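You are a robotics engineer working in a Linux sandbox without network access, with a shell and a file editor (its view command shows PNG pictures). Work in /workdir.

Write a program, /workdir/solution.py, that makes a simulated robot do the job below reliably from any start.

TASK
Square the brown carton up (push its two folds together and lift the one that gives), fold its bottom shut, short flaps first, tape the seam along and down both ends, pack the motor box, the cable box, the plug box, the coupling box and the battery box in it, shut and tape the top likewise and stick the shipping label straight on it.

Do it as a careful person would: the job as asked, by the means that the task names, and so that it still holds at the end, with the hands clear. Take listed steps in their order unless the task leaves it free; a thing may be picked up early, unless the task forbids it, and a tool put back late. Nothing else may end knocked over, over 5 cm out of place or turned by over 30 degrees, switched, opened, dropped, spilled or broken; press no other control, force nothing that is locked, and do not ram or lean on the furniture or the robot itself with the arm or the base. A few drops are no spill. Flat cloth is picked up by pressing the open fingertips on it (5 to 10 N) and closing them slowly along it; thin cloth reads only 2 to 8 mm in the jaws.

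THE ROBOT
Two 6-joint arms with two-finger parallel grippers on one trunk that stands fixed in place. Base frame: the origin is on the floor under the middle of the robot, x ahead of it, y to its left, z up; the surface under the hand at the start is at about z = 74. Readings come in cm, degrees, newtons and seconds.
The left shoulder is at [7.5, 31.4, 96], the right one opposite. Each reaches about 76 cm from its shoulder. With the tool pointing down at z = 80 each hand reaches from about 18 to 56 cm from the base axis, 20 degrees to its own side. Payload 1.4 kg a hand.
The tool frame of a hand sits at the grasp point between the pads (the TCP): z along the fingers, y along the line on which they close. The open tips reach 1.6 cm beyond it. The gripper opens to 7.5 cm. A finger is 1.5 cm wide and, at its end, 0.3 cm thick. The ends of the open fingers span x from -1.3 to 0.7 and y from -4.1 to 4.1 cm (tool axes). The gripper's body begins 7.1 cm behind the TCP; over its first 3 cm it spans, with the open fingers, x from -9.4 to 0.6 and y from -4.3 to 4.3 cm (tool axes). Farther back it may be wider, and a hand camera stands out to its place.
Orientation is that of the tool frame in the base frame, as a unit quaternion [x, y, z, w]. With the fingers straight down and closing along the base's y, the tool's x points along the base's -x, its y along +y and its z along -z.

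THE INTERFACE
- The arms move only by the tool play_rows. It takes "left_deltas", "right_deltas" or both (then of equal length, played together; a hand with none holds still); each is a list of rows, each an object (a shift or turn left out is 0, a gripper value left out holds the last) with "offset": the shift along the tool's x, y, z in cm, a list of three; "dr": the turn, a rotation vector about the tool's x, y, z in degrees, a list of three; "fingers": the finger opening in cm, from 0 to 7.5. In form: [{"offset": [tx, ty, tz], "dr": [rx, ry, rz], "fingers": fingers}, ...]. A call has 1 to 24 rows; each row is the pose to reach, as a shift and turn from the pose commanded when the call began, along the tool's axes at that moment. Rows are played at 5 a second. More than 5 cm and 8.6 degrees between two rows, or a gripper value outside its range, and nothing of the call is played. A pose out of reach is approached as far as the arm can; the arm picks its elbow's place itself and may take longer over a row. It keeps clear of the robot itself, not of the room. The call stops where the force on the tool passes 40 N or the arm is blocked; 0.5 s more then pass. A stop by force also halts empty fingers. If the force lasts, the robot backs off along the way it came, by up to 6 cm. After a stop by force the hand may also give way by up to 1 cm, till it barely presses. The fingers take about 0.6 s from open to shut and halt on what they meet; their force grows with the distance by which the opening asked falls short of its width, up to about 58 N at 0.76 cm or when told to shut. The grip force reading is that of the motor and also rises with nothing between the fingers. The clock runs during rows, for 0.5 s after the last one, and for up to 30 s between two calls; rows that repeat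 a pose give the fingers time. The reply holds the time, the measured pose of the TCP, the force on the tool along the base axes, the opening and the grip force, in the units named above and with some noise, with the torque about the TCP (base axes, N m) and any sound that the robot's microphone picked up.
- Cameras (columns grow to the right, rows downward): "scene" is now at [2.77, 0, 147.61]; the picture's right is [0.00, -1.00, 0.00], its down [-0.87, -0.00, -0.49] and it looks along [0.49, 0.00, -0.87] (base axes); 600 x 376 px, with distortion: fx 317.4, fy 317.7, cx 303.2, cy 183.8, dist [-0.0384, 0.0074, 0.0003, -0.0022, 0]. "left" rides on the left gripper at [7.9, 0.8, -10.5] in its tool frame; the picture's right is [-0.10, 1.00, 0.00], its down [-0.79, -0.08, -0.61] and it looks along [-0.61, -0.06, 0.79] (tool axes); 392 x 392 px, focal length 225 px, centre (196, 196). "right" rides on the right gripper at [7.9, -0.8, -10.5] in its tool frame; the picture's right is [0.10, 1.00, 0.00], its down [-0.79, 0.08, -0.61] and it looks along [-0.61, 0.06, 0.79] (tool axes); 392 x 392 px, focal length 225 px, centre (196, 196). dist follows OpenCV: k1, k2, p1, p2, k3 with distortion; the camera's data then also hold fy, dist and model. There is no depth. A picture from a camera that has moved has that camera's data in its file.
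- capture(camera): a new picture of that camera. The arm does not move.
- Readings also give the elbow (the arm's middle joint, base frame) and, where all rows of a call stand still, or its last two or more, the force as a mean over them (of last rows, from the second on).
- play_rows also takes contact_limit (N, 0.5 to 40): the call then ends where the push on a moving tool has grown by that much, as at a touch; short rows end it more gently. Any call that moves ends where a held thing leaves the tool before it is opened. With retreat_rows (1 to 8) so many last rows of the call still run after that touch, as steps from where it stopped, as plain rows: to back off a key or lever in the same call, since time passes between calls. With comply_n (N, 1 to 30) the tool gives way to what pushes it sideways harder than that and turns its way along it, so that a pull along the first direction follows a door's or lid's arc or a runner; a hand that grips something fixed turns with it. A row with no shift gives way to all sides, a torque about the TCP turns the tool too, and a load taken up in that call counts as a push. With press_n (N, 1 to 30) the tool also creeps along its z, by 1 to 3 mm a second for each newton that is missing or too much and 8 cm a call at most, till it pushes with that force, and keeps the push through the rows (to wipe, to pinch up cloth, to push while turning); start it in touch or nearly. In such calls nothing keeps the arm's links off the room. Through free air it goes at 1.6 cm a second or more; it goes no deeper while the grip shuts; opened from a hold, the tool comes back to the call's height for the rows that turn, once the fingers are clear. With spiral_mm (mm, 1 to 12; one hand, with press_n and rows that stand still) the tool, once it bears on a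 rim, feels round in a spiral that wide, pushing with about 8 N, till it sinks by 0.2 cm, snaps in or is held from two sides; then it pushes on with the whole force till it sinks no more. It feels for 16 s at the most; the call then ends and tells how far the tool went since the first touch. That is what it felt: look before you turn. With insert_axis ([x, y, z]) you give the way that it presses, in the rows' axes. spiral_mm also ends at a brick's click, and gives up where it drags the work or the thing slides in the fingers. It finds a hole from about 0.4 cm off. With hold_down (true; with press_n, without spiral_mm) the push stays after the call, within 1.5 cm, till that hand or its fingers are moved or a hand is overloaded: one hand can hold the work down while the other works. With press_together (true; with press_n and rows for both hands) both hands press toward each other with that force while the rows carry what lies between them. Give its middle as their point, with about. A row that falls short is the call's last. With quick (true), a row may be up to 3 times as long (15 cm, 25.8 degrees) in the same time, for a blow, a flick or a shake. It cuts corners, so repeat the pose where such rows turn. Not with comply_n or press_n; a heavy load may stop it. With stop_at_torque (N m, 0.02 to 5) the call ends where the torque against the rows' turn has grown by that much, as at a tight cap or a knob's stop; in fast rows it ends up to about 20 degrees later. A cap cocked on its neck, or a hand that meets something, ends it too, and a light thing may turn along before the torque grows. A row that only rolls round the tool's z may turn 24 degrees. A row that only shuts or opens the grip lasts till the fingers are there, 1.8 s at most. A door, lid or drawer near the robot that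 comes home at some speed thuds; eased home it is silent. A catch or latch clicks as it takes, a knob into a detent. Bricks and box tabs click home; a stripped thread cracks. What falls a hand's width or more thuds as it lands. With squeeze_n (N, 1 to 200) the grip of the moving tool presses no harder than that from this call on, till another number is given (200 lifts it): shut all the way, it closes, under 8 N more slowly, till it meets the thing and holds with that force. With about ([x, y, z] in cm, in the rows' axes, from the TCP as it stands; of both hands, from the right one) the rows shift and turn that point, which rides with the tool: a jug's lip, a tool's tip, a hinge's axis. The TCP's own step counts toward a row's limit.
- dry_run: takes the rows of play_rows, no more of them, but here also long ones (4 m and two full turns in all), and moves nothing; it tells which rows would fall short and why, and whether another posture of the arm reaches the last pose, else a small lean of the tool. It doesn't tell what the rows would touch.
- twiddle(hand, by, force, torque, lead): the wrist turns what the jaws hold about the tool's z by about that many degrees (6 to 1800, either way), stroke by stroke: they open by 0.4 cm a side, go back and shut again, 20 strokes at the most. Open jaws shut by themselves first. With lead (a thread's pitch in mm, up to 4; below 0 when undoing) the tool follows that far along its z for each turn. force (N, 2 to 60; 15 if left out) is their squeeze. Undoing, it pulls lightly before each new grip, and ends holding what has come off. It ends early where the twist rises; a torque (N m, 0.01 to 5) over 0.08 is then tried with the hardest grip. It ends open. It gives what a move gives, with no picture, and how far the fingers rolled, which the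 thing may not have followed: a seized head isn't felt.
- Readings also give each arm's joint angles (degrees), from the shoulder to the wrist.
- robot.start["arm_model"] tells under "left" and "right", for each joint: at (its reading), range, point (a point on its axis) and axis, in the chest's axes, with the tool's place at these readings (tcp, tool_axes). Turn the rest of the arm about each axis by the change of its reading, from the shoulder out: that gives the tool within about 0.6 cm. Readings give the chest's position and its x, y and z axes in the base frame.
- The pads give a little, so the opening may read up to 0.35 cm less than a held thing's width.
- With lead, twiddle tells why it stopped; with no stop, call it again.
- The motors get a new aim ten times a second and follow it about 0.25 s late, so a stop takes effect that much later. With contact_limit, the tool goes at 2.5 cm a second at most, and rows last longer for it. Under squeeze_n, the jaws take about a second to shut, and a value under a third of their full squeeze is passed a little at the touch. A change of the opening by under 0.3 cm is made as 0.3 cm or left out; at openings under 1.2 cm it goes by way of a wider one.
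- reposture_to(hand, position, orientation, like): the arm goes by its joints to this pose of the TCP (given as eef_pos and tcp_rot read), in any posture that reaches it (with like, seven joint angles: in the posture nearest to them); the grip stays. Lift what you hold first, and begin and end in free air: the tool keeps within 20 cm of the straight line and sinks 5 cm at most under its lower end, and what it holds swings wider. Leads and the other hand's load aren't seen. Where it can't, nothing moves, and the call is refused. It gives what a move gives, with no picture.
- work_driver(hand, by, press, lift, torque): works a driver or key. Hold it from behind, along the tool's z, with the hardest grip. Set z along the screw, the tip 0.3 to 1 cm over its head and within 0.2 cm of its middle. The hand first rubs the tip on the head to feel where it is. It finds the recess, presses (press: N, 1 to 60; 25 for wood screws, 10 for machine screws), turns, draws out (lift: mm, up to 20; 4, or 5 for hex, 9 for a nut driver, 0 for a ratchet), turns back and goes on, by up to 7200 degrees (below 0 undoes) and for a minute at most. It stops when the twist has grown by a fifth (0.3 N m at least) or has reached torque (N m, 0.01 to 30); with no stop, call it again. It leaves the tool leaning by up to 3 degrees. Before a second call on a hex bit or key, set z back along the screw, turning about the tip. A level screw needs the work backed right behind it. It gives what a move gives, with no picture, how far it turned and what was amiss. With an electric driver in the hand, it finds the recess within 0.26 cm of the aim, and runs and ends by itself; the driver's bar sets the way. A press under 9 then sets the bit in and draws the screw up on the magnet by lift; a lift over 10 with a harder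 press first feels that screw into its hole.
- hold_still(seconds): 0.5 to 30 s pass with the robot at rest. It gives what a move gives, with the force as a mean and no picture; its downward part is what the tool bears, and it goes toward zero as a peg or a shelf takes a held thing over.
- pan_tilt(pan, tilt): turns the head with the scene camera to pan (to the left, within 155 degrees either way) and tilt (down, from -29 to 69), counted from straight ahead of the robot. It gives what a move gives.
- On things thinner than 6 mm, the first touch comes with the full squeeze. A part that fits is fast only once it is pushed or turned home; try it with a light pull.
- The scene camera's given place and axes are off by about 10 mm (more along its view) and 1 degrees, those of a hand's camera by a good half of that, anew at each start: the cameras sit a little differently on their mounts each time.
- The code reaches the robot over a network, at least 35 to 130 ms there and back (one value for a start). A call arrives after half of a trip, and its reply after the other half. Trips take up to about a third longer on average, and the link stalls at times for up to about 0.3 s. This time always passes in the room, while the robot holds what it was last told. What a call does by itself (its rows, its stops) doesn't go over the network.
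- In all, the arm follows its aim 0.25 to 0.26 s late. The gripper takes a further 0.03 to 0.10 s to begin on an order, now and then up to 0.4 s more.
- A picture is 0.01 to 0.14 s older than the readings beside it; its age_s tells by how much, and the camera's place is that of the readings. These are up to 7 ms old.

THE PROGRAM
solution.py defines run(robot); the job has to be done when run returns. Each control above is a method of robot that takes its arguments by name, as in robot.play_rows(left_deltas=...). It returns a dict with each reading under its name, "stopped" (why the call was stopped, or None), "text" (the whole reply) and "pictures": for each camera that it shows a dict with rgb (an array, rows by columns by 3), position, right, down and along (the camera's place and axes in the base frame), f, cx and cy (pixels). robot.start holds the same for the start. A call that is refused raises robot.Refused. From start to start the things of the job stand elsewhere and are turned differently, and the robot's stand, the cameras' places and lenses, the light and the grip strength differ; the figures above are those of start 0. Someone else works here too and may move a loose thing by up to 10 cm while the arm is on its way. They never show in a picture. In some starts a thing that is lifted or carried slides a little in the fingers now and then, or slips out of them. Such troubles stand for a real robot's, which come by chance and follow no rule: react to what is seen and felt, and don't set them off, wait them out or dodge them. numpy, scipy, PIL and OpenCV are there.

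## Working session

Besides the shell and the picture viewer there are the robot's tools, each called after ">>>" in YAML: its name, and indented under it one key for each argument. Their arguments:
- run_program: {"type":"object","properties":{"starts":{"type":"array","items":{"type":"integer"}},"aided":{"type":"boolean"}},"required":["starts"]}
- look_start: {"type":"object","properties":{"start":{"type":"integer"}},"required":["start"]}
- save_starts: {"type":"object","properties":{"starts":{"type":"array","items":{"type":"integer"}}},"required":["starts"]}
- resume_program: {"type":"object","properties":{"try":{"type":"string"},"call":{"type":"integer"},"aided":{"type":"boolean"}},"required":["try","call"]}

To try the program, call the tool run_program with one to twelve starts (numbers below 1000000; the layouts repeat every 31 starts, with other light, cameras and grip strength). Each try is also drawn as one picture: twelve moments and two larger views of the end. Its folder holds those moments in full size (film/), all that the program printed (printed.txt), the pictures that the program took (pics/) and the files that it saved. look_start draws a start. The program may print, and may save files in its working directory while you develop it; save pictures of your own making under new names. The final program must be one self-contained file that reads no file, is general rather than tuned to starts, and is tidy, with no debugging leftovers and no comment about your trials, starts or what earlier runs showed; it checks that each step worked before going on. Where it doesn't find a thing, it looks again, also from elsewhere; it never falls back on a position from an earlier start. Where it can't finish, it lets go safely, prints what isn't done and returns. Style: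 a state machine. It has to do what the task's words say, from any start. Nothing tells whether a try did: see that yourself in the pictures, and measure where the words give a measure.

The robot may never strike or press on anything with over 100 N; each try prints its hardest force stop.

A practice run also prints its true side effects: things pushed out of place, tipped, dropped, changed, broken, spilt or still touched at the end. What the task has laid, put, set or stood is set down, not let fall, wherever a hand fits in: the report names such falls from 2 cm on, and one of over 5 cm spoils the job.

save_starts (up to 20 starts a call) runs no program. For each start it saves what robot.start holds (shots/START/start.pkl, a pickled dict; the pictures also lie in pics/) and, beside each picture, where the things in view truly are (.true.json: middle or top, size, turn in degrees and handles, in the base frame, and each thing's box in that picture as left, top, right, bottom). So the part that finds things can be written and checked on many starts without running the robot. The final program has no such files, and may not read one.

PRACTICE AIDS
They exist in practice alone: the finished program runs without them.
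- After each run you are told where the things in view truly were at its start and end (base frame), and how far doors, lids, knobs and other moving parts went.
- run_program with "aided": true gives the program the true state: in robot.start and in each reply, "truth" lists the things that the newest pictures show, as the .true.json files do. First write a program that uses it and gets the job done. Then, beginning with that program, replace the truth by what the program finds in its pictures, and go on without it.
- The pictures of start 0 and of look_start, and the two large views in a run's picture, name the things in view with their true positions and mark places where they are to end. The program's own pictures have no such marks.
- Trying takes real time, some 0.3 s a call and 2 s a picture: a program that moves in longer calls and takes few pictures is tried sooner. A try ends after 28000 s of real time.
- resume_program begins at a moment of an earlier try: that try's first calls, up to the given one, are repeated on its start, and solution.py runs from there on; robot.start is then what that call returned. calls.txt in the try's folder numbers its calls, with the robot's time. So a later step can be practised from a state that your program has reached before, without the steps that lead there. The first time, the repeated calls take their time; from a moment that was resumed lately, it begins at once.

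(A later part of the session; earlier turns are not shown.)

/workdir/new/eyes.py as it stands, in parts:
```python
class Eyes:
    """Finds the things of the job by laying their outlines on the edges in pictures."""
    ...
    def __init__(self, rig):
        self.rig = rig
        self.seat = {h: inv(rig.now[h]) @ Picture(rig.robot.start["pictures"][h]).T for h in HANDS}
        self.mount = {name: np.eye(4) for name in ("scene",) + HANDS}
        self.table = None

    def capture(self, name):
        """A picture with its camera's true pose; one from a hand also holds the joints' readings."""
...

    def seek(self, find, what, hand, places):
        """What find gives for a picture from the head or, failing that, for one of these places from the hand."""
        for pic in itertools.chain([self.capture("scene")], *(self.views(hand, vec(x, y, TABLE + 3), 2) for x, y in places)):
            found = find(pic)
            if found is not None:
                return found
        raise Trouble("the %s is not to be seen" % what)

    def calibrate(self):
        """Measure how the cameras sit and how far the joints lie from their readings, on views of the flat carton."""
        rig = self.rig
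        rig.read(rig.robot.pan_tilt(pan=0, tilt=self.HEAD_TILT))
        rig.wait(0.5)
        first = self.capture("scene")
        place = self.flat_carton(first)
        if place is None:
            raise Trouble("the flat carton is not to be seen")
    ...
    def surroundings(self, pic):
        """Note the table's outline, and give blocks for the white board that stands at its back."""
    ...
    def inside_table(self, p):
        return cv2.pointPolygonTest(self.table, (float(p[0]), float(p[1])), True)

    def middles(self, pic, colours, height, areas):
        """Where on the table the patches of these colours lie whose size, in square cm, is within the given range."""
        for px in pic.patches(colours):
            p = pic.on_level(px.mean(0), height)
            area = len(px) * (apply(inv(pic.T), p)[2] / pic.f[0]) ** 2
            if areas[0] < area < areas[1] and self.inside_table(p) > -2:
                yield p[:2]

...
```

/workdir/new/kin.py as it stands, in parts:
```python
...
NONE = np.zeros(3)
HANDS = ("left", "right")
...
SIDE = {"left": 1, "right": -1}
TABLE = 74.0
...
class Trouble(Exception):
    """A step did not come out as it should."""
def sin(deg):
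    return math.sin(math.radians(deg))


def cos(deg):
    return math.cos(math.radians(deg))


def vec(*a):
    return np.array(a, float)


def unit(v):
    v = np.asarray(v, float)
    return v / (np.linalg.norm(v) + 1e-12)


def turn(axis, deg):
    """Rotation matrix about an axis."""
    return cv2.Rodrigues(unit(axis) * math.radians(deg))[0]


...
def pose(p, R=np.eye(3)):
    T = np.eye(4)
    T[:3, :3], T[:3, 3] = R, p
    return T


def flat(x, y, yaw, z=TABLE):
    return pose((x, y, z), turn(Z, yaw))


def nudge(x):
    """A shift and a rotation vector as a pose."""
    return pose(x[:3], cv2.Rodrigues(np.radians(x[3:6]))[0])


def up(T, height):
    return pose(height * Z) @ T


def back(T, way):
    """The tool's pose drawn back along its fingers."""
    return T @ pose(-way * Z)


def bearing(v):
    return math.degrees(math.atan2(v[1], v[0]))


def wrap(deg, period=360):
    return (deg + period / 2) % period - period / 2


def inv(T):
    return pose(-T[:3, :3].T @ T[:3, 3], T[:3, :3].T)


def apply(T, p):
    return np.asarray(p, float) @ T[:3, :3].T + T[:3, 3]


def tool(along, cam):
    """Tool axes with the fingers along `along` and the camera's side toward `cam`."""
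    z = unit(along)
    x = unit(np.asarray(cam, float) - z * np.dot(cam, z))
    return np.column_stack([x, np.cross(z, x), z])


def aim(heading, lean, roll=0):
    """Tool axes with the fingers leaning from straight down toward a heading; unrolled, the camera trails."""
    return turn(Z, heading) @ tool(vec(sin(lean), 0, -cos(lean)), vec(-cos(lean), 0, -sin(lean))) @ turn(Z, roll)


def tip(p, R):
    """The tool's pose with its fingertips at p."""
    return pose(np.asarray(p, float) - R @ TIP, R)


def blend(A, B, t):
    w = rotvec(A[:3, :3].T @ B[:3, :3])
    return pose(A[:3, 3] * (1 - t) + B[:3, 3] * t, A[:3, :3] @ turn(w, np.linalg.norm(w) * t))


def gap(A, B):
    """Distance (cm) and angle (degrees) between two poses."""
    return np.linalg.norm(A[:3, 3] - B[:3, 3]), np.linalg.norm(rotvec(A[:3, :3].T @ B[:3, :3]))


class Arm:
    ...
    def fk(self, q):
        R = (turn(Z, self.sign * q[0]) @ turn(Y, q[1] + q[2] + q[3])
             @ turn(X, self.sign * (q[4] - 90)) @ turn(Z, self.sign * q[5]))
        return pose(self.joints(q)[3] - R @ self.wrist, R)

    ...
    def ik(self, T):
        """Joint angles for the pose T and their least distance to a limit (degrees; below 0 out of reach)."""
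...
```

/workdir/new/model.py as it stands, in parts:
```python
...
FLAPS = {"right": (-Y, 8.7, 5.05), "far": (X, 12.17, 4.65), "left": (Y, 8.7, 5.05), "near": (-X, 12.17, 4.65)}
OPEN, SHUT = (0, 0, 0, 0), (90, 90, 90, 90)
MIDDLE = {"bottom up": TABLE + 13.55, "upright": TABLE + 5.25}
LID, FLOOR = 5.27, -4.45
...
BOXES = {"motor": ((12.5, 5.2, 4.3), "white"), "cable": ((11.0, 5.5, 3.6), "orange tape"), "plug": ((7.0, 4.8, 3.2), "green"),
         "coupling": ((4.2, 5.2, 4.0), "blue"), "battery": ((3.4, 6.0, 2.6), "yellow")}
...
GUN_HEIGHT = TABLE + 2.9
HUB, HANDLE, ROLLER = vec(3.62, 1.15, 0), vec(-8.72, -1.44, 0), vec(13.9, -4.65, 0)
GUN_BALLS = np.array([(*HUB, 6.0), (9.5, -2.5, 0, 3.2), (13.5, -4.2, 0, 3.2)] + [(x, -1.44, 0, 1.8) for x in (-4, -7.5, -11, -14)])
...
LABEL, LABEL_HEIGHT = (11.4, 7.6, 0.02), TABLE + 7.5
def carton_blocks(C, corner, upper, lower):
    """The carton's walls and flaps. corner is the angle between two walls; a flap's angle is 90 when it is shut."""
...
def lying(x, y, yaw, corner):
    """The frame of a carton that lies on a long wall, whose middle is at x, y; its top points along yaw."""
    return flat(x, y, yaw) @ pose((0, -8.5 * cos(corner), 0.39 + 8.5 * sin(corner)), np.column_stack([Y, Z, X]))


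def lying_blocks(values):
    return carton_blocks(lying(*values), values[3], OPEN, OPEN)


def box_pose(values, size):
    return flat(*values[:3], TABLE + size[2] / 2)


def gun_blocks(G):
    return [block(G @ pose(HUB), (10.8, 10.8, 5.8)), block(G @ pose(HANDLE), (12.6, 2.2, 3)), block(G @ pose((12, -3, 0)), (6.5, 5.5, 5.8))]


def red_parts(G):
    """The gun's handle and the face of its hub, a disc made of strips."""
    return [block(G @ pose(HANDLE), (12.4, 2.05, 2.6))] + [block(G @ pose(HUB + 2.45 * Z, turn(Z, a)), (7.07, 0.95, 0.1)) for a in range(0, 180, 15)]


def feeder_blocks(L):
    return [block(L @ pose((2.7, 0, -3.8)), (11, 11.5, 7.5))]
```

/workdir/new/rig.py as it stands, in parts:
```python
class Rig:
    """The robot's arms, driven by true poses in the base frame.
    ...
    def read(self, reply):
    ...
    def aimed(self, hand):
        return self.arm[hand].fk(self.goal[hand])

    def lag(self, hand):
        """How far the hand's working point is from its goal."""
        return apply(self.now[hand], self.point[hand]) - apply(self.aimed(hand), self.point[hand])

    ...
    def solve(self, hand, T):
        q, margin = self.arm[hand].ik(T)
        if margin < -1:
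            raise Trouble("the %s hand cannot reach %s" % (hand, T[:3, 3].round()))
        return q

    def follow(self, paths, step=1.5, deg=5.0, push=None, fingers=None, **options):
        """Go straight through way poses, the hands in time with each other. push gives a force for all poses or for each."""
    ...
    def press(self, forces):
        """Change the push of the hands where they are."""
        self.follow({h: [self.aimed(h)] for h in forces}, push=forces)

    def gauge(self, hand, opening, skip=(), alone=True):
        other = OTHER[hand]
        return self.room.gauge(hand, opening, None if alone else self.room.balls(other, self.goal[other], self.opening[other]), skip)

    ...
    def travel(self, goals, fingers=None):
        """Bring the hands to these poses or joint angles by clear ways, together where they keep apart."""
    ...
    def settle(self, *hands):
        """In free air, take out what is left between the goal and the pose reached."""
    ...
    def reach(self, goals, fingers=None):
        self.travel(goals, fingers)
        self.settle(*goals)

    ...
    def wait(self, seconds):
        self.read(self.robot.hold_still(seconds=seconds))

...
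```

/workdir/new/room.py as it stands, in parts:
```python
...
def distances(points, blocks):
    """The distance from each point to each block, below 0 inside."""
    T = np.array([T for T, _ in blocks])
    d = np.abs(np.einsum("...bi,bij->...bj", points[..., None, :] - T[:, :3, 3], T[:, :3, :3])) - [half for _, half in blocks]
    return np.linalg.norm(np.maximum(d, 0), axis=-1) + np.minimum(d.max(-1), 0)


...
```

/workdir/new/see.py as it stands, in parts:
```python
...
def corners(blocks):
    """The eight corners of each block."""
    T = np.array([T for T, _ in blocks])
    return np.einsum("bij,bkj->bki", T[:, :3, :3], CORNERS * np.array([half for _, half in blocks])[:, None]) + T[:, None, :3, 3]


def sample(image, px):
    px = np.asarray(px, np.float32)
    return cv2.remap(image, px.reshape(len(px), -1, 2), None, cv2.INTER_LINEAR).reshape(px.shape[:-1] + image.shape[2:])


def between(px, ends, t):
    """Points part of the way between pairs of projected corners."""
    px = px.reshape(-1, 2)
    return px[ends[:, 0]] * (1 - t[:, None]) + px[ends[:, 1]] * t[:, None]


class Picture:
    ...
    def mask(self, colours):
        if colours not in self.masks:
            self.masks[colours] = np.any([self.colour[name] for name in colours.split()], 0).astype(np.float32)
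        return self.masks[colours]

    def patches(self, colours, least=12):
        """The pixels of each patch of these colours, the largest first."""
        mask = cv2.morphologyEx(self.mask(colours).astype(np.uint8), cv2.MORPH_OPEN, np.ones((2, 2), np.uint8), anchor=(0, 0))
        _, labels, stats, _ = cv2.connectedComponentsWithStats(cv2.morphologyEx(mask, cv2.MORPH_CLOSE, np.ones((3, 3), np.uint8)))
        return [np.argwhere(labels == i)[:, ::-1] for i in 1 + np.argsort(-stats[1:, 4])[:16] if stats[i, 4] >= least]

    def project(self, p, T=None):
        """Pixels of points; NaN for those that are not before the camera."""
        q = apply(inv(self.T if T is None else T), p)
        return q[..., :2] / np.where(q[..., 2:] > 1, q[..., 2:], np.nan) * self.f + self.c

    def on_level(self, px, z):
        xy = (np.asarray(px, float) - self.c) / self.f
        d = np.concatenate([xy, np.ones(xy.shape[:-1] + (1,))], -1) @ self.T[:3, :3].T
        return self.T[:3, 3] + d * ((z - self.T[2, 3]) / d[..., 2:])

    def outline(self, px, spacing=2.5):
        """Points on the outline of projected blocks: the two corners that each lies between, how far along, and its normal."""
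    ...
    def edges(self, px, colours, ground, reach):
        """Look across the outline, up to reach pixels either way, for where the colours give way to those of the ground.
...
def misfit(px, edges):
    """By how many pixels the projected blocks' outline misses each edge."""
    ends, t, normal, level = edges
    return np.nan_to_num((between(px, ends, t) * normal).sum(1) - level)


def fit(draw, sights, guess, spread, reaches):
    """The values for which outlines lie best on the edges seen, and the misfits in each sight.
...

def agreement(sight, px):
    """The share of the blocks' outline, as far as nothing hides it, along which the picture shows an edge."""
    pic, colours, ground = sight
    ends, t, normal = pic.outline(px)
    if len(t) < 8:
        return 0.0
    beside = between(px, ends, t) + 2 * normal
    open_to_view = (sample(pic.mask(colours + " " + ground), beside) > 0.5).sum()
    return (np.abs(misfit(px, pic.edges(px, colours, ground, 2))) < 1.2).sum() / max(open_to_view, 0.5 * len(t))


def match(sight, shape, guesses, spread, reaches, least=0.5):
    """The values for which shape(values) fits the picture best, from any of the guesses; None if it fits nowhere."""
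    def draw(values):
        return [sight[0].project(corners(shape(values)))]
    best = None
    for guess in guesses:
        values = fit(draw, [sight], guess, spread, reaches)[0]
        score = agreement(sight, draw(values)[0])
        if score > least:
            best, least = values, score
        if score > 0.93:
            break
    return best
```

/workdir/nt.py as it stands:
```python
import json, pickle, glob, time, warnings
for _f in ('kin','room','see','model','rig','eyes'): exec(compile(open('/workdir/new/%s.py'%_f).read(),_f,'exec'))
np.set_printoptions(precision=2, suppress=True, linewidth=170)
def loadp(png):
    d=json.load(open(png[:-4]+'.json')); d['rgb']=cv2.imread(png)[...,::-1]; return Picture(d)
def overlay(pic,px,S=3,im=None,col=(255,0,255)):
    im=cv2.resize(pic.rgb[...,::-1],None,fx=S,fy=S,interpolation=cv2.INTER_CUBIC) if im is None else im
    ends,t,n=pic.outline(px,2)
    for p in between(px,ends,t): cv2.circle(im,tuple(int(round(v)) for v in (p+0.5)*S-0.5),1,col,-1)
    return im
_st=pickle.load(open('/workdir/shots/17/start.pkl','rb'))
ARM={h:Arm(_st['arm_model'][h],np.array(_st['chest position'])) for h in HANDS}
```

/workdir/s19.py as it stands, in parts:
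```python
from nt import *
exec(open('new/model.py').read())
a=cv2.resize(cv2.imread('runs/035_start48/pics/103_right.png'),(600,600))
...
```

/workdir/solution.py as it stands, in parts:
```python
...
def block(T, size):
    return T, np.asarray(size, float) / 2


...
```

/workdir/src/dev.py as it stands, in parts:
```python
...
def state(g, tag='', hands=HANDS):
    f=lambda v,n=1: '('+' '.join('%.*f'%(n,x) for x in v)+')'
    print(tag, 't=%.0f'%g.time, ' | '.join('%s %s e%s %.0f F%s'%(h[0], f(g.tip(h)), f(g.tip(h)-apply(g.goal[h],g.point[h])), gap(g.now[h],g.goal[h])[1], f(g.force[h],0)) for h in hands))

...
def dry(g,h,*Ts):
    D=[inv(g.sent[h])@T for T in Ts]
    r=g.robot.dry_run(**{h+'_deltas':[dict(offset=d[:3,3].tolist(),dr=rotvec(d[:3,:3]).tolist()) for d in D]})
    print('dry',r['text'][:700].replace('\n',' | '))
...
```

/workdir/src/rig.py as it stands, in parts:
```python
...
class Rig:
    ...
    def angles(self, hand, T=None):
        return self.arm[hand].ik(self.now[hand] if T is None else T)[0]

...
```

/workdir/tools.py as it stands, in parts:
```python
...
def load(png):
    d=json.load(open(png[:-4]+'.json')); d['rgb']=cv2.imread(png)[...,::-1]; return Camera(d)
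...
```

```bash
cd /workdir && cat s23.py; for f in e8 e9 e10 e13 e14 e15 e19 e20 e21; do echo "### $f"; cat exp/$f.py; done | cut -c1-260; python3 -c "
import pickle,numpy as np
L=pickle.load(open('layouts.pkl','rb'))
for n in range(20): print(n,{k[:5]:tuple(np.round(v).astype(int).tolist()) for k,v in L[n].items()})"
```

```text
from nt import *
import itertools,sys
NONE=np.zeros(3); exec(open('s10.py').read().split('\n',1)[1].split('def held')[0])
SIZE={'motor':(12.5,5.2,4.3),'cable':(11,5.5,3.6),'plug':(7,4.8,3.2),'coupling':(4.2,5.2,4.0),'battery':(3.4,6,2.6)}
C=flat(42,2,-35,74.8)
WALL=[block(C@pose(p),s) for p,s in (((12.45,0,8.8),(1,20,17.6)),((-12.45,0,8.8),(1,20,17.6)),((0,9,9),(26,1,18)),((0,-9,9),(26,1,18)))]
CL={n:cloud('left',s[1]+0.8) for n,s in SIZE.items()}
BP={n:hull(CORNERS*np.array(s)/2,60) for n,s in SIZE.items()}
def grip(size,lean,off): return pose((off,0,size[2]/2-min(0.7+0.02*max(lean,0),size[2]-2.1)),tool(vec(sin(lean),0,-cos(lean)),-X))
def one(n,x,placed,show=False):
    sx,sy,lean,side,off=x; s=vec(*SIZE[n])
    e=vec(0,-np.sign(sy)*s[1]/2,0); B=C@pose(vec(sx,sy,0)+e,turn(X,side*np.sign(sy)))@pose(vec(0,0,s[2]/2)-e); T=B@grip(s,lean,off)
    q,m=ARM['left'].ik(T); m2=ARM['left'].ik(pose((0,0,5))@T)[1]; P=points('left',q,CL[n]); rest=block(C@pose((sx,sy,s[2]/2)),s); Q=np.vstack([apply(B,BP[n]),apply(rest[0],BP[n])])
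    d=[dist(P,b) for b in WALL+placed]+[dist(Q,b) for b in WALL+placed]
    if show: print(n,x.round(1),'m',round(m),round(m2),'hand',np.round(d[:4+len(placed)],1),'box',np.round(d[4+len(placed):],1),'tipz %.1f'%(P[:,2].min()-74.8))
    return d+[min(m,m2)/6,(s[0]/2-2.2-abs(off))*2+1.3 if s[0]>6 else 1.5-abs(off),(20-side)/2+1.2,(P[:,2].min()-74.8)*3+0.5],rest
def total(X_,show=False):
    placed=[];d=[]
    for n,x in zip(SIZE,X_):
        a,r=one(n,x,placed,show); placed.append(r); d+=a
    return -np.log(np.exp(-6*np.array(d)).sum())/6
x=np.array([(-4.4,4.7,0,17,3.5),(-5.2,-4.2,0,14,3.2),(6.8,4.8,28,17,-1),(3.6,-4.2,18,14,0),(8.7,-4,36,14,0)],float)
rng=np.random.default_rng(0); f=total(x)
for i in range(5000):
    y=x.copy(); k=rng.integers(5); y[k]+=rng.normal(0,1,5)*(0.15,0.15,1.5,1.5,0.2)*(rng.random(5)<0.5); g=total(y)
    if g>f: x,f=y,g
total(x,True)
### e8
def run(robot):
    g = Rig(robot); rng=np.random.default_rng(1)
    out=[]
    for Q in ([-10,25,80,60,90,0],[-10,30,100,-30,70,40]):
        Q=np.array(Q,float)
        g.joints({h:Q for h in HANDS})
        for k in range(14):
            s=rng.choice([-1,1],6)*np.array([3,3,3,5,5,5])*(1 if k<10 else 0.5)
            prev={h:g.q[h].copy() for h in HANDS}
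            g.joints({h:Q+s for h in HANDS})
            q1={h:g.q[h].copy() for h in HANDS}
            if k%3==0: g.read(robot.hold_still(seconds=1.5))
            for h in HANDS:
                out.append((h,Q+s,prev[h],q1[h],g.q[h].copy(),g.arm[h].ik(g.now[h])[0],g.force[h],g.torque[h]))
    pickle.dump(out,open('id.pkl','wb'))
### e9
def run(robot):
    g = Rig(robot)
    C = pose(vec(39,8.5,74))
    lean=lambda a: tool(vec(0,sin(a),-cos(a)), -X)
    P = lambda y,z,a: C@tip(vec(0,y,z),lean(a))
    goto(g,{'left':0,'right':0},left=P(13.5,8,-34),right=P(-30.5,8,34)); state(g)
    g.follow({'left':[P(13.5,1.5,-34)],'right':[P(-30.5,1.5,34)]},step=1.5); state(g)
    g.follow({'left':[P(13.5,0.2,-34)],'right':[P(-30.5,0.2,34)]},step=0.5,push={'left':-3*Z,'right':-2*Z}); state(g)
    g.follow({'left':[P(12.3,0.2,-34)],'right':[P(-29,0.2,34)]},step=0.5,push={'left':vec(0,-4,-3),'right':vec(0,4,-2)}); state(g); carton(g)
    for f in (8,12,16,20,24):
        g.follow({'left':[P(12.3,0.2,-34)],'right':[P(-29,0.8,34)]},step=0.5,push={'left':vec(0,-f,-3-f*0.1),'right':vec(0,f,0)}); state(g,f); carton(g)
        if g.tip('right')[2]>77: break
### e10
def run(robot):
    g = Rig(robot)
    C = pose(vec(39,8.5,74))
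    lean=lambda a: tool(vec(0,sin(a),-cos(a)), -X)
    P = lambda y,z,a: C@tip(vec(0,y,z),lean(a))
    AR=0
    goto(g,{'left':0,'right':0},left=P(13.5,8,-34),right=P(-30.5,8,AR))
    g.follow({'left':[P(13.5,1.5,-34)],'right':[P(-30.5,1.5,AR)]},step=1.5)
    g.follow({'left':[P(13.5,0.2,-34)],'right':[P(-30.5,0.2,AR)]},step=0.5,push={'left':-2*Z,'right':-1*Z})
    g.follow({'left':[P(12.3,0.2,-34)],'right':[P(-28.8,0.3,AR)]},step=0.5,push={'left':vec(0,-4,-2),'right':vec(0,4,0)})
    def at(z,f):
        g.follow({'left':[P(12.3,0.2,-34)],'right':[P(-28.8,z,AR)]},step=1,push={'left':vec(0,-f,-2-0.1*f),'right':vec(0,f,0)}); state(g,f); carton(g)
    at(2.5,8)
    for f in (11,14,17,20,23,26,29,32):
        at(2.5,f)
        if g.truth['brown carton left wall']['now']>4: break
### e13
def run(robot):
    g = Rig(robot)
    F=world(g); c=F[:3,3]
    P=fold2(g,c,11.8,92.3,(0,90,120,150,165))
    def ang():
        g.capture('scene'); return [g.truth.get('brown carton %s bottom flap'%s,{}).get('now') for s in ('left','right')]
    g.follow({h:[pose(SIDE[h]*4*Y)@g.goal[h]] for h in HANDS})
    goto(g,{h:0 for h in HANDS},**{h:pose(SIDE[h]*4*Y)@P(h,0) for h in HANDS})
    def cyc(al,ar,t):
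        A={'left':al,'right':ar}
        g.follow({h:[P(h,b) for b in np.linspace(0,A[h],7)] for h in HANDS},step=1.5); 
        if t: robot.hold_still(seconds=t)
        a=ang()
        g.follow({h:[P(h,b) for b in np.linspace(A[h],10,7)] for h in HANDS},step=2.5); print(a,t,'->',ang())
    cyc(95,125,0); cyc(95,125,0); cyc(95,125,3); cyc(95,125,10); cyc(95,125,30); robot.hold_still(seconds=15); print(ang())
    cyc(135,150,3); cyc(160,170,3)
### e14
def run(robot):
    g = Rig(robot)
    F=world(g); c=F[:3,3]
    g.follow({h:[pose(SIDE[h]*4*Y)@g.goal[h]] for h in HANDS})
    crease(g,c,F[:3,0]*np.sign(F[1,0]),12.15,92.3,152,((0,90,150),(58,35,15)),r=5.5)
    F=world(g); yaw(g,F,89); F=world(g); c=F[:3,3]
    crease(g,c,F[:3,1]*np.sign(F[1,1]),8.7,92.7,92,((0,90),(58,35)),r=6.5,f=4,extra=4)
    F=world(g)
### e15
def run(robot):
    g = Rig(robot)
    F=world(g); yaw(g,F,56,(43,0)); F=world(g); c=F[:3,3]
    crease(g,c,F[:3,1]*np.sign(F[1,1]),8.7,92.7,92,((0,90),(60,35)),r=7,f=4.5,extra=4,psi={'left':40,'right':0})
    F=world(g)
    take_gun(g); F=world(g); c=F[:3,3]; s=-F[:3,0]*np.sign(F[0,0]); h='right'
    top=vec(c[0],c[1],92.9)
    G=lambda ds,dz,gam: gunpose(top+s*ds+Z*dz,s,gam)@g.GR
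    g.travel({h:G(-17,-3,92)}); state(g,'pre',[h]); gun(g); print(apply(g.now[h]@inv(g.GR),NONE))
    g.settle([h]); state(g,'pre',[h]); gun(g); print(apply(g.now[h]@inv(g.GR),NONE))
    L=lambda z: tip(top+s*7+Z*z,tool(-s*cos(55)-Z*sin(55),-Z))
    g.travel({'left':L(8)},{'left':7.5}); g.follow({'left':[L(4),L(0.1),L(0)]},step=1,push={'left':[NONE,-8*Z,-14*Z]}); state(g,'hold'); carton(g); g.capture('left')
### e19
def run(robot):
    g = Rig(robot); h='right'
    F=world(g); c=F[:3,3]; s=-F[:3,0]*np.sign(F[0,0]); n=np.cross(s,Z)
    top=vec(c[0],c[1],92.9); S=pose(top,np.column_stack([s,np.cross(Z,s),Z]))
    g.room.things['carton']=carton_blocks(F,{(k,'bottom'):90 for k in FLAPS})
    G=lambda ds,dn,dz,gam: gunpose(top+s*ds+n*dn+Z*dz,s,gam)@g.GR
    def go(*steps):
        g.follow({h:[G(*x[:4]) for x in steps]},step=1,deg=3,push={h:[Z*x[4] for x in steps]}); hd=sounds(g)
        T=inv(S)@gun_true(g)
        print(steps[-1],'true',apply(T,ROLLER),'%.0f'%math.degrees(math.atan2(-T[2,0],T[0,0])),hd)
    first=True
    for a,b,dn,gam in ((-9,-5,-5.5,84),(-2,2,-5.5,72),(5,9,-5.5,60),(10,5,5.5,110),(-9,-3,5.5,110)):
        if first: g.travel({h:G(a,dn,6,gam)}); first=False
        else: g.follow({h:[G(a,dn,6,gam)]})
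        go((a,dn,1.25,gam,0),(a,dn,1.25,gam,-6)); go((b,dn,1.25,gam,-6))
        if a==-9 and dn>0:
            for gm in (90,75): go((b,dn,1.25,gm,-4))
            gam=90
        go((b,dn,2.5,gam,0)); go((b,dn,4,gam,0)); go((b,dn,6,gam,0))
    g.travel({h:vec(-10,10,90,10,90,0)}); g.capture('scene'); print(sounds(g))
### e20
def run(robot):
    g = Rig(robot); h='right'
    F=world(g); c=F[:3,3]; s=-F[:3,0]*np.sign(F[0,0]); n=np.cross(s,Z)
    top=vec(c[0],c[1],92.9); S=pose(top,np.column_stack([s,np.cross(Z,s),Z]))
    g.room.things['carton']=carton_blocks(F,{(k,'bottom'):90 for k in FLAPS})
    G=lambda ds,dn,dz,gam: gunpose(top+s*ds+n*dn+Z*dz,s,gam)@g.GR
    def go(*steps):
        g.follow({h:[G(*x[:4]) for x in steps]},step=1,deg=3,push={h:[Z*x[4] for x in steps]}); hd=sounds(g)
        T=inv(S)@gun_true(g)
        print(steps[-1],'true',apply(T,ROLLER),'%.0f'%math.degrees(math.atan2(-T[2,0],T[0,0])),hd)
    go((-2,0,1.25,100,-7))
    g.follow({'left':[up(g.goal['left'],5)]},push={'left':NONE}); g.travel({'left':PARK}); carton(g)
    go((-2,0,1.25,60,-7)); go((1,0,1.25,60,-7)); go((4,0,1.25,60,-7)); g.capture('scene')
    go((4,0,1.25,73,-7)); go((6,0,1.25,73,-7)); go((8,0,1.25,73,-7))
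    go((8,0,1.25,86,-7)); go((10,0,1.25,86,-7)); go((12,0,1.25,86,-7))
    go((12,0,2.5,90,0)); go((12,0,4,90,0)); go((12,0,6,90,0))
    g.travel({h:vec(-10,10,90,10,90,0)}); carton(g); print(sounds(g))
### e21
def run(robot):
    g = Rig(robot); h='right'
    F=world(g); c=F[:3,3]; s=-F[:3,0]*np.sign(F[0,0]); n=np.cross(s,Z)
    top=vec(c[0],c[1],92.9); S=pose(top,np.column_stack([s,np.cross(Z,s),Z]))
    G=lambda ds,dz,gam: gunpose(top+s*ds+Z*dz,s,gam)@g.GR
    def go(*steps):
        g.follow({h:[G(*x[:3]) for x in steps]},step=1,deg=3,push={h:[s*x[3]+Z*x[4] for x in steps]}); hd=sounds(g)
        T=inv(S)@gun_true(g); t=g.truth.get('brown carton inside')
        print(steps[-1],'roller',apply(inv(S),g.tip(h)),'true',apply(T,ROLLER),'%.0f'%math.degrees(math.atan2(-T[2,0],T[0,0])),hd,t and (t['top'],t['yaw']))
    go((11,1.25,148,0,-6))
    L=lambda ds,dn,z: tip(top+ds*s+dn*n+Z*z,tool(vec(0,-sin(55),-cos(55)),-Z))
    g.follow({'left':[L(-7,5,1.5),L(0,1,1.5),L(0,1,0.2),L(0,1,0)]},step=1,push={'left':[NONE,NONE,NONE,-14*Z]}); state(g)
    go((12.3,1.25,150,0,-5)); go((13.3,0.6,150,-1,-3),(13.5,-1.5,150,-2,-1))
    for f in (4,6,8,10): go((13.5,-1.8,150,-f,0))
    go((13.5,-3.5,150,-9,-1)); go((13.5,-5.5,150,-9,-1)); carton(g)
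    go((13.5,-5.5,150,0,0))
    for a in ((15,-5.5,150,0,0),(17,-5.5,145,0,0),(19,-5.5,140,0,0),(21,-5.5,130,0,0)): go(a)
    g.follow({'left':[up(g.goal['left'],5)]},push={'left':NONE})
    g.room.things['carton']=carton_blocks(F,{(k,'bottom'):90 for k in FLAPS})
    g.travel({'left':PARK}); g.travel({h:vec(-10,10,90,10,90,0)}); print(sounds(g)); g.capture('scene')
0 {'carto': (35, 5, 14), 'motor': (27, 30, 139), 'cable': (40, 25, -92), 'plug ': (62, 7, 144), 'coupl': (53, 31, -119), 'batte': (56, 19, 78), 'shipp': (75, -43, -65)}
1 {'carto': (32, 8, 25), 'motor': (37, 47, 42), 'cable': (60, 20, 18), 'plug ': (49, 44, 51), 'coupl': (38, 34, -124), 'batte': (47, 26, -122), 'shipp': (64, -33, -90), 'red t': (41, -34, -6)}
2 {'carto': (39, -1, -4), 'motor': (37, 40, 100), 'cable': (38, 25, 104), 'plug ': (66, 19, -58), 'coupl': (61, 7, -154), 'batte': (62, 30, 89), 'shipp': (64, -38, -90), 'red t': (40, -41, 10)}
3 {'carto': (43, 1, 26), 'motor': (41, 30, -101), 'cable': (63, 33, -74), 'plug ': (30, 24, -97), 'coupl': (73, -1, 117), 'batte': (64, 15, -124)}
4 {'carto': (49, -5, -14), 'motor': (52, 31, -37), 'cable': (72, 4, 166), 'plug ': (72, 19, -166), 'coupl': (44, 15, -162), 'batte': (60, 20, -16), 'red t': (50, -44, 1)}
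5 {'carto': (46, -4, 18), 'motor': (29, 35, 141), 'cable': (43, 36, -53), 'plug ': (46, 23, 46), 'coupl': (61, 18, -121), 'batte': (66, 10, -130), 'shipp': (69, -42, -75)}
6 {'carto': (40, -5, -21), 'motor': (25, 22, -89), 'cable': (47, 40, -160), 'plug ': (60, 17, 178), 'coupl': (41, 20, -10), 'batte': (49, 19, -135), 'shipp': (67, -37, -82)}
7 {'carto': (50, 11, -15), 'motor': (31, 48, 88), 'cable': (43, 48, -124), 'plug ': (71, 36, 92), 'coupl': (72, 18, 102), 'batte': (64, 27, 130), 'shipp': (71, -26, -102)}
8 {'carto': (39, 7, -16), 'motor': (29, 30, 160), 'cable': (68, 26, -84), 'plug ': (59, -5, -7), 'coupl': (50, 42, -170), 'batte': (58, 32, 56), 'shipp': (69, -35, -76)}
9 {'carto': (38, -6, -29), 'motor': (28, 24, 82), 'cable': (55, 20, 166), 'plug ': (49, 30, 75), 'coupl': (22, 12, -151), 'batte': (59, 7, 163), 'shipp': (61, -44, -56), 'red t': (36, -49, 14)}
10 {'carto': (44, 1, -9), 'motor': (26, 28, 68), 'cable': (36, 23, 99), 'plug ': (57, 27, -152), 'coupl': (45, 23, -169), 'batte': (58, 18, -46), 'shipp': (67, -37, -120)}
11 {'carto': (49, 4, 0), 'motor': (43, 31, 78), 'cable': (74, 13, -131), 'plug ': (59, 21, -10), 'coupl': (56, 30, -1), 'batte': (65, 38, -89), 'shipp': (74, -38, -90)}
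12 {'carto': (47, -1, -29), 'motor': (30, 21, 109), 'cable': (52, 41, -149), 'plug ': (60, 20, 107), 'coupl': (28, 35, -130), 'batte': (47, 20, -175), 'shipp': (70, -45, -110), 'red t': (40, -40, 8)}
13 {'carto': (39, 14, 0), 'motor': (27, 42, 21), 'cable': (46, 52, -6), 'plug ': (46, 39, 86), 'coupl': (56, 46, 130), 'batte': (60, 5, -59), 'shipp': (64, -28, -90)}
14 {'carto': (44, 8, 0), 'motor': (33, 41, 28), 'cable': (51, 41, 23), 'plug ': (66, 16, -107), 'coupl': (64, 25, 169), 'batte': (40, 31, 9), 'shipp': (70, -33, -90)}
15 {'carto': (38, -3, 14), 'motor': (25, 35, 162), 'cable': (33, 20, -93), 'plug ': (46, 22, 143), 'coupl': (46, 34, -7), 'batte': (55, 24, -63), 'shipp': (65, -32, -87)}
16 {'carto': (42, -7, 3), 'motor': (31, 14, -120), 'cable': (55, 36, -81), 'plug ': (68, 14, -25), 'coupl': (39, 26, 49), 'batte': (72, 4, 24)}
17 {'carto': (39, 8, 0), 'motor': (26, 36, -177), 'cable': (61, 12, 146), 'plug ': (39, 34, -85), 'coupl': (60, 40, -95), 'batte': (65, 28, -27), 'shipp': (64, -33, -90), 'red t': (40, -36, 10)}
18 {'carto': (49, 11, 12), 'motor': (53, 29, -9), 'cable': (37, 38, -29), 'plug ': (66, 29, -153), 'coupl': (50, 47, 116), 'batte': (72, 11, -177), 'shipp': (76, -23, -94), 'red t': (46, -31, 31)}
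19 {'carto': (44, 6, 0), 'motor': (32, 36, 72), 'cable': (50, 38, 0), 'plug ': (66, 8, -172), 'coupl': (56, 25, -72), 'batte': (64, 30, -82), 'shipp': (72, -35, -55)}
```

```bash
cd /workdir && python3 - <<'EOF'
s=open('new/see.py').read()
a=s.index('def agreement(')
s=s[:a]+'''def agreement(sight, px):
    """The share of the blocks' outline, as far as nothing hides it, along which the picture shows an edge."""
    pic, colours, ground = sight
    ends, t, normal = pic.outline(px)
    if len(t) < 8:
        return 0.0
    beside = between(px, ends, t) + 2 * normal
    open_to_view = (sample(pic.mask(colours + " " + ground), beside) > 0.5).sum()
    size = np.ptp(between(px, ends, t), axis=0).max()
    misses = misfit(px, pic.edges(px, colours, ground, 3)) / min(0.9 + size / 120, 2.5)
    return np.exp(-misses ** 2).sum() / max(open_to_view, 0.5 * len(t))


def match(sight, shape, guesses, spread, reaches):
    """How well shape(values) fits the picture at best, from any of the guesses, and those values."""
    def draw(values):
        return [sight[0].project(corners(shape(values)))]
    best = (0.0, None)
    for guess in guesses:
        values = fit(draw, [sight], guess, spread, reaches)[0]
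        best = max(best, (agreement(sight, draw(values)[0]), values), key=lambda found: found[0])
    return best
'''
open('new/see.py','w').write(s)
s=open('new/eyes.py').read()
s=s.replace("        self.table = None\n","        self.size = {name: size for name, (size, _) in BOXES.items()}\n        self.table = None\n")
a=s.index('    def middles(')
s=s[:a]+'''    def middles(self, pic, colours, height, areas, taken=()):
        """Where on the table the patches of these colours lie whose size, in square cm, is in the given range; not in the blocks taken."""
        for px in pic.patches(colours):
            p = pic.on_level(px.mean(0), height)
            area = len(px) * (apply(inv(pic.T), p)[2] / pic.f[0]) ** 2
            if areas[0] < area < areas[1] and self.inside_table(p) > -2 and not (taken and distances(p, taken).min() < 1):
                yield p[:2]

    def carton(self, pic, shape, guess, spread, anywhere):
        """The values of the carton's shape near the guess or, failing that, anywhere its colour is."""
        sight, reaches = (pic, self.CARD, "table white"), (20, 14, 9, 6, 4, 3, 2, 2)
        score, values = match(sight, shape, [guess], spread, reaches)
        if score < 0.6 and anywhere:
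            middle = corners(shape(guess)).mean((0, 1))
            guesses = [vec(*(guess[:2] + p - middle[:2]), guess[2] + yaw, *guess[3:])
                       for p in self.middles(pic, self.CARD, middle[2], (200, 2000)) for yaw in (0, -25, 25, -50, 50)]
            score, values = match(sight, shape, [guess] + guesses, spread, reaches)
        return values if score > 0.45 else None

    def thing(self, pic, name, near=None, taken=()):
        """The pose of a box, the gun or the label: about the pose near, or else anywhere but in the blocks taken."""
        guesses = None if near is None else [(*near[:2, 3], bearing(near[:3, 0]))]
        if name in BOXES:
            return self.box(pic, name, guesses, taken)
        return self.gun(pic, guesses) if name == "gun" else self.label(pic, guesses, taken)

    def box(self, pic, name, guesses, taken):
        """A box that has fallen may lie on another side; then its size is noted anew."""
        size, colour = self.size[name], BOXES[name][1]
        sight = (pic, colour + " grey", "table")

        def laid(size, guesses, spread, reaches):
            return (*match(sight, lambda v: [block(box_pose(v, size), size)], guesses, spread, reaches), size)
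        if guesses:
            score, values, _ = laid(size, guesses, (1, 1, 8), (14, 9, 6, 4, 3, 2))
            return box_pose(values, size) if score > 0.6 else None
        middles = self.middles(pic, colour, TABLE + 0.7 * size[2], (0.25 * size[0] * size[1], 3 * size[0] * size[1]), taken)
        search = [(*p, yaw) for p in middles for yaw in range(0, 180, 30)], (2, 2, 25), (6, 5, 4, 3, 2, 2)
        best = laid(size, *search)
        if best[0] < 0.7:
            sides = [s for s in itertools.permutations(size) if s[2] < 7.5 and (s[0] > s[1]) == (size[0] > size[1])]
            best = max((laid(s, *search) for s in sides), key=lambda found: found[0] + 0.12 * (found[2] == size))
        if best[0] < 0.55:
            return None
        self.size[name] = best[2]
        return box_pose(*best[1:])

    def gun(self, pic, guesses):
        if not guesses:
            middles = list(self.middles(pic, "red", GUN_HEIGHT + 2, (8, 70)))
            pairs = [(hub, bearing(hub - handle) - bearing(HUB - HANDLE)) for hub, handle in itertools.permutations(middles, 2)
                     if 9 < np.linalg.norm(hub - handle) < 16]
            guesses = [(*(hub - (turn(Z, yaw) @ HUB)[:2]), yaw) for hub, yaw in pairs]
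        sight = (pic, "red", "table tape brown orange")
        score, values = match(sight, lambda v: red_parts(flat(*v, GUN_HEIGHT)), guesses, (1.5, 1.5, 6), (14, 9, 6, 4, 3, 2))
        return flat(*values, GUN_HEIGHT) if score > 0.5 else None

    def label(self, pic, guesses, taken):
        guesses = guesses or [(*p, yaw) for p in self.middles(pic, "white", LABEL_HEIGHT, (35, 130), taken) for yaw in (0, -30, 30, -60, 60)]
        sight = (pic, "white", "dark")
        score, values = match(sight, lambda v: [block(flat(*v, LABEL_HEIGHT), LABEL)], guesses, (2, 2, 20), (8, 6, 4, 3, 2, 2))
        return flat(*values, LABEL_HEIGHT) if score > 0.5 else None

    def held(self, hand, name, grip):
        """The tool's pose in the frame of the box or gun that it holds, which may have slid or turned between the pads."""
        pic = self.capture(hand)
        sight = (pic, "red", "tape orange table") if name == "gun" else (pic, BOXES[name][1] + " white", "table brown")

        def shape(values):
            T = pic.hand @ nudge(values) @ inv(grip)
            return red_parts(T) if name == "gun" else [block(T, self.size[name])]
        guesses = [(0, 0, 0, 0, angle, 0) for angle in (0, -8, 8)]
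        score, values = match(sight, shape, guesses, (0.6, 0.15, 0.4, 0.7, 5, 0.7), (30, 20, 12, 8, 5, 3, 3))
        return grip @ inv(nudge(values)) if score > 0.35 else None
'''
a=s.index('    def seek('); b=s.index('    def calibrate(')
s=s[:a]+s[b:]
open('new/eyes.py','w').write(s)
s=open('new/model.py').read()
s=s.replace('''def box_pose(''','''def standing(values, stance):
    return flat(*values[:3], MIDDLE[stance])


def standing_blocks(values, stance):
    """values: the carton's place and yaw, its corner angle and the angles of its upper flaps."""
    return carton_blocks(standing(values, stance), values[3], values[4:], OPEN if stance == "bottom up" else SHUT)


def box_balls(size):
    a, b, h = vec(*size) / 2 - 1
    return np.array([(x, y, z, 1.3) for x in np.linspace(-a, a, 2 + int(a)) for y in (-b, b) for z in (-h, h)])


def box_pose(''')
open('new/model.py','w').write(s)
EOF
cat > new/bench.py <<'EOF'


class Bench:
    """Keeps track of the things on the table, picks them up and sets them down."""
    LOOKOUTS = {"left": ((35, 35), (55, 35), (60, 12), (30, 12)), "right": ((38, -38), (62, -35), (50, -12))}

    def __init__(self, robot):
        self.rig = Rig(robot)
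        self.eyes = Eyes(self.rig)
        self.room = self.rig.room
        self.place = {}
        self.hold = None
        self.stance, self.carton = "lying", None

    def blocks(self, name, T):
        return [block(T, self.eyes.size[name])] if name in BOXES else gun_blocks(T) if name == "gun" else feeder_blocks(T)

    def note(self, name, T):
        self.place[name] = T
        self.room.things[name] = self.blocks(name, T)

    def shape(self, values):
        return lying_blocks(values) if self.stance == "lying" else standing_blocks(values, self.stance)

    def note_carton(self, values, stance=None):
        self.stance, self.carton = stance or self.stance, vec(*values)
        self.room.things["carton"] = self.shape(self.carton)

    def note_flaps(self, **angles):
        self.note_carton([*self.carton[:4]] + [angles.get(flap, now) for flap, now in zip(FLAPS, self.carton[4:])])

    def frame(self):
        return lying(*self.carton) if self.stance == "lying" else standing(self.carton, self.stance)

    def spot(self, pic, name, anywhere=True):
        """Look for a thing in the picture, first where it was, and note it if it is there."""
        if name == "carton":
            spread = (3, 3, 8, 20) if self.stance == "lying" else (3, 3, 8, 2) + (8,) * 4
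            values = self.eyes.carton(pic, self.shape, self.carton, spread, anywhere)
            if values is not None:
                self.note_carton(values)
            return values is not None
        T = self.eyes.thing(pic, name, self.place[name]) if name in self.place else None
        if T is None and anywhere:
            T = self.eyes.thing(pic, name, taken=self.room.blocks(("table", "trunk", "unknown", name)))
        if T is not None:
            self.note(name, T)
        return T is not None

    def look(self, *names):
        """Look over the table with the arms aside. What the head misses of the things named, a hand looks for."""
        self.rig.park()
        pic = self.eyes.capture("scene")
        seen = [name for name in dict.fromkeys(("carton", *names, *self.place)) if self.spot(pic, name)]
        for name in (name for name in names if name not in seen):
            hand = "right" if name in ("gun", "label") else "left"
            last = self.frame() if name == "carton" else self.place.get(name)
            targets = ([] if last is None else [last[:2, 3]]) + list(self.LOOKOUTS[hand])
            views = (pic for p in targets for pic in self.eyes.views(hand, vec(*p, TABLE + 3), 2))
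            if not any(self.spot(pic, name) for pic in views):
                raise Trouble("the %s is not to be seen" % name)
        return self.frame()

    def approach(self, goals, fingers):
        """Bring the hands near the carton, and see that it is still where it was."""
        before = self.carton
        self.rig.reach(goals, fingers)
        if not self.spot(self.eyes.capture("scene"), "carton", False) or gap(flat(*before[:3]), flat(*self.carton[:3]))[0] > 1:
            raise Trouble("the carton is no longer where it was")
        self.note_carton(before)

    def pick(self, hand, name, grip, width, squeeze, way=None):
        """Grip a thing after a close look. grip is the tool's pose in the thing's frame, way the shift from which it comes in."""
        rig = self.rig
        way = -7 * grip[:3, 2] if way is None else way
        before, opening = self.place[name], min(width + 3.3, 7.5) if width else 5.5
        rig.reach({hand: before @ pose(way) @ grip}, {hand: opening})
        if not self.spot(self.eyes.capture(hand), name) or np.any(np.array(gap(before, self.place[name])) > (2, 15)):
            raise Trouble("the %s is no longer where it was" % name)
        T = self.place[name]
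        rig.follow({hand: [T @ pose(0.55 * way) @ grip]})
        rig.settle(hand)
        rig.follow({hand: [T @ grip]}, step=1)
        rig.grip(hand, 0, 6, squeeze_n=squeeze)
        if abs(rig.opening[hand] + 0.1 - width) > 0.55:
            rig.grip(hand, opening)
            rig.follow({hand: [T @ pose(way) @ grip]})
            raise Trouble("the fingers have missed the %s" % name)
        if width:
            del self.room.things[name]
            self.carry(hand, name, grip, self.place.pop(name))
            rig.follow({hand: [up(T @ grip, 0.8), up(T @ pose(0.3 * way) @ grip, 3)]}, step=1)

    def carry(self, hand, name, grip, source):
        self.hold = (hand, name, grip, source)
        balls, point = (GUN_BALLS, ROLLER) if name == "gun" else (box_balls(self.eyes.size[name]), NONE)
        weight, centre = (4.5, 2.5 * X) if name == "gun" else (np.prod(self.eyes.size[name]) / 150, NONE)
        B = inv(grip)
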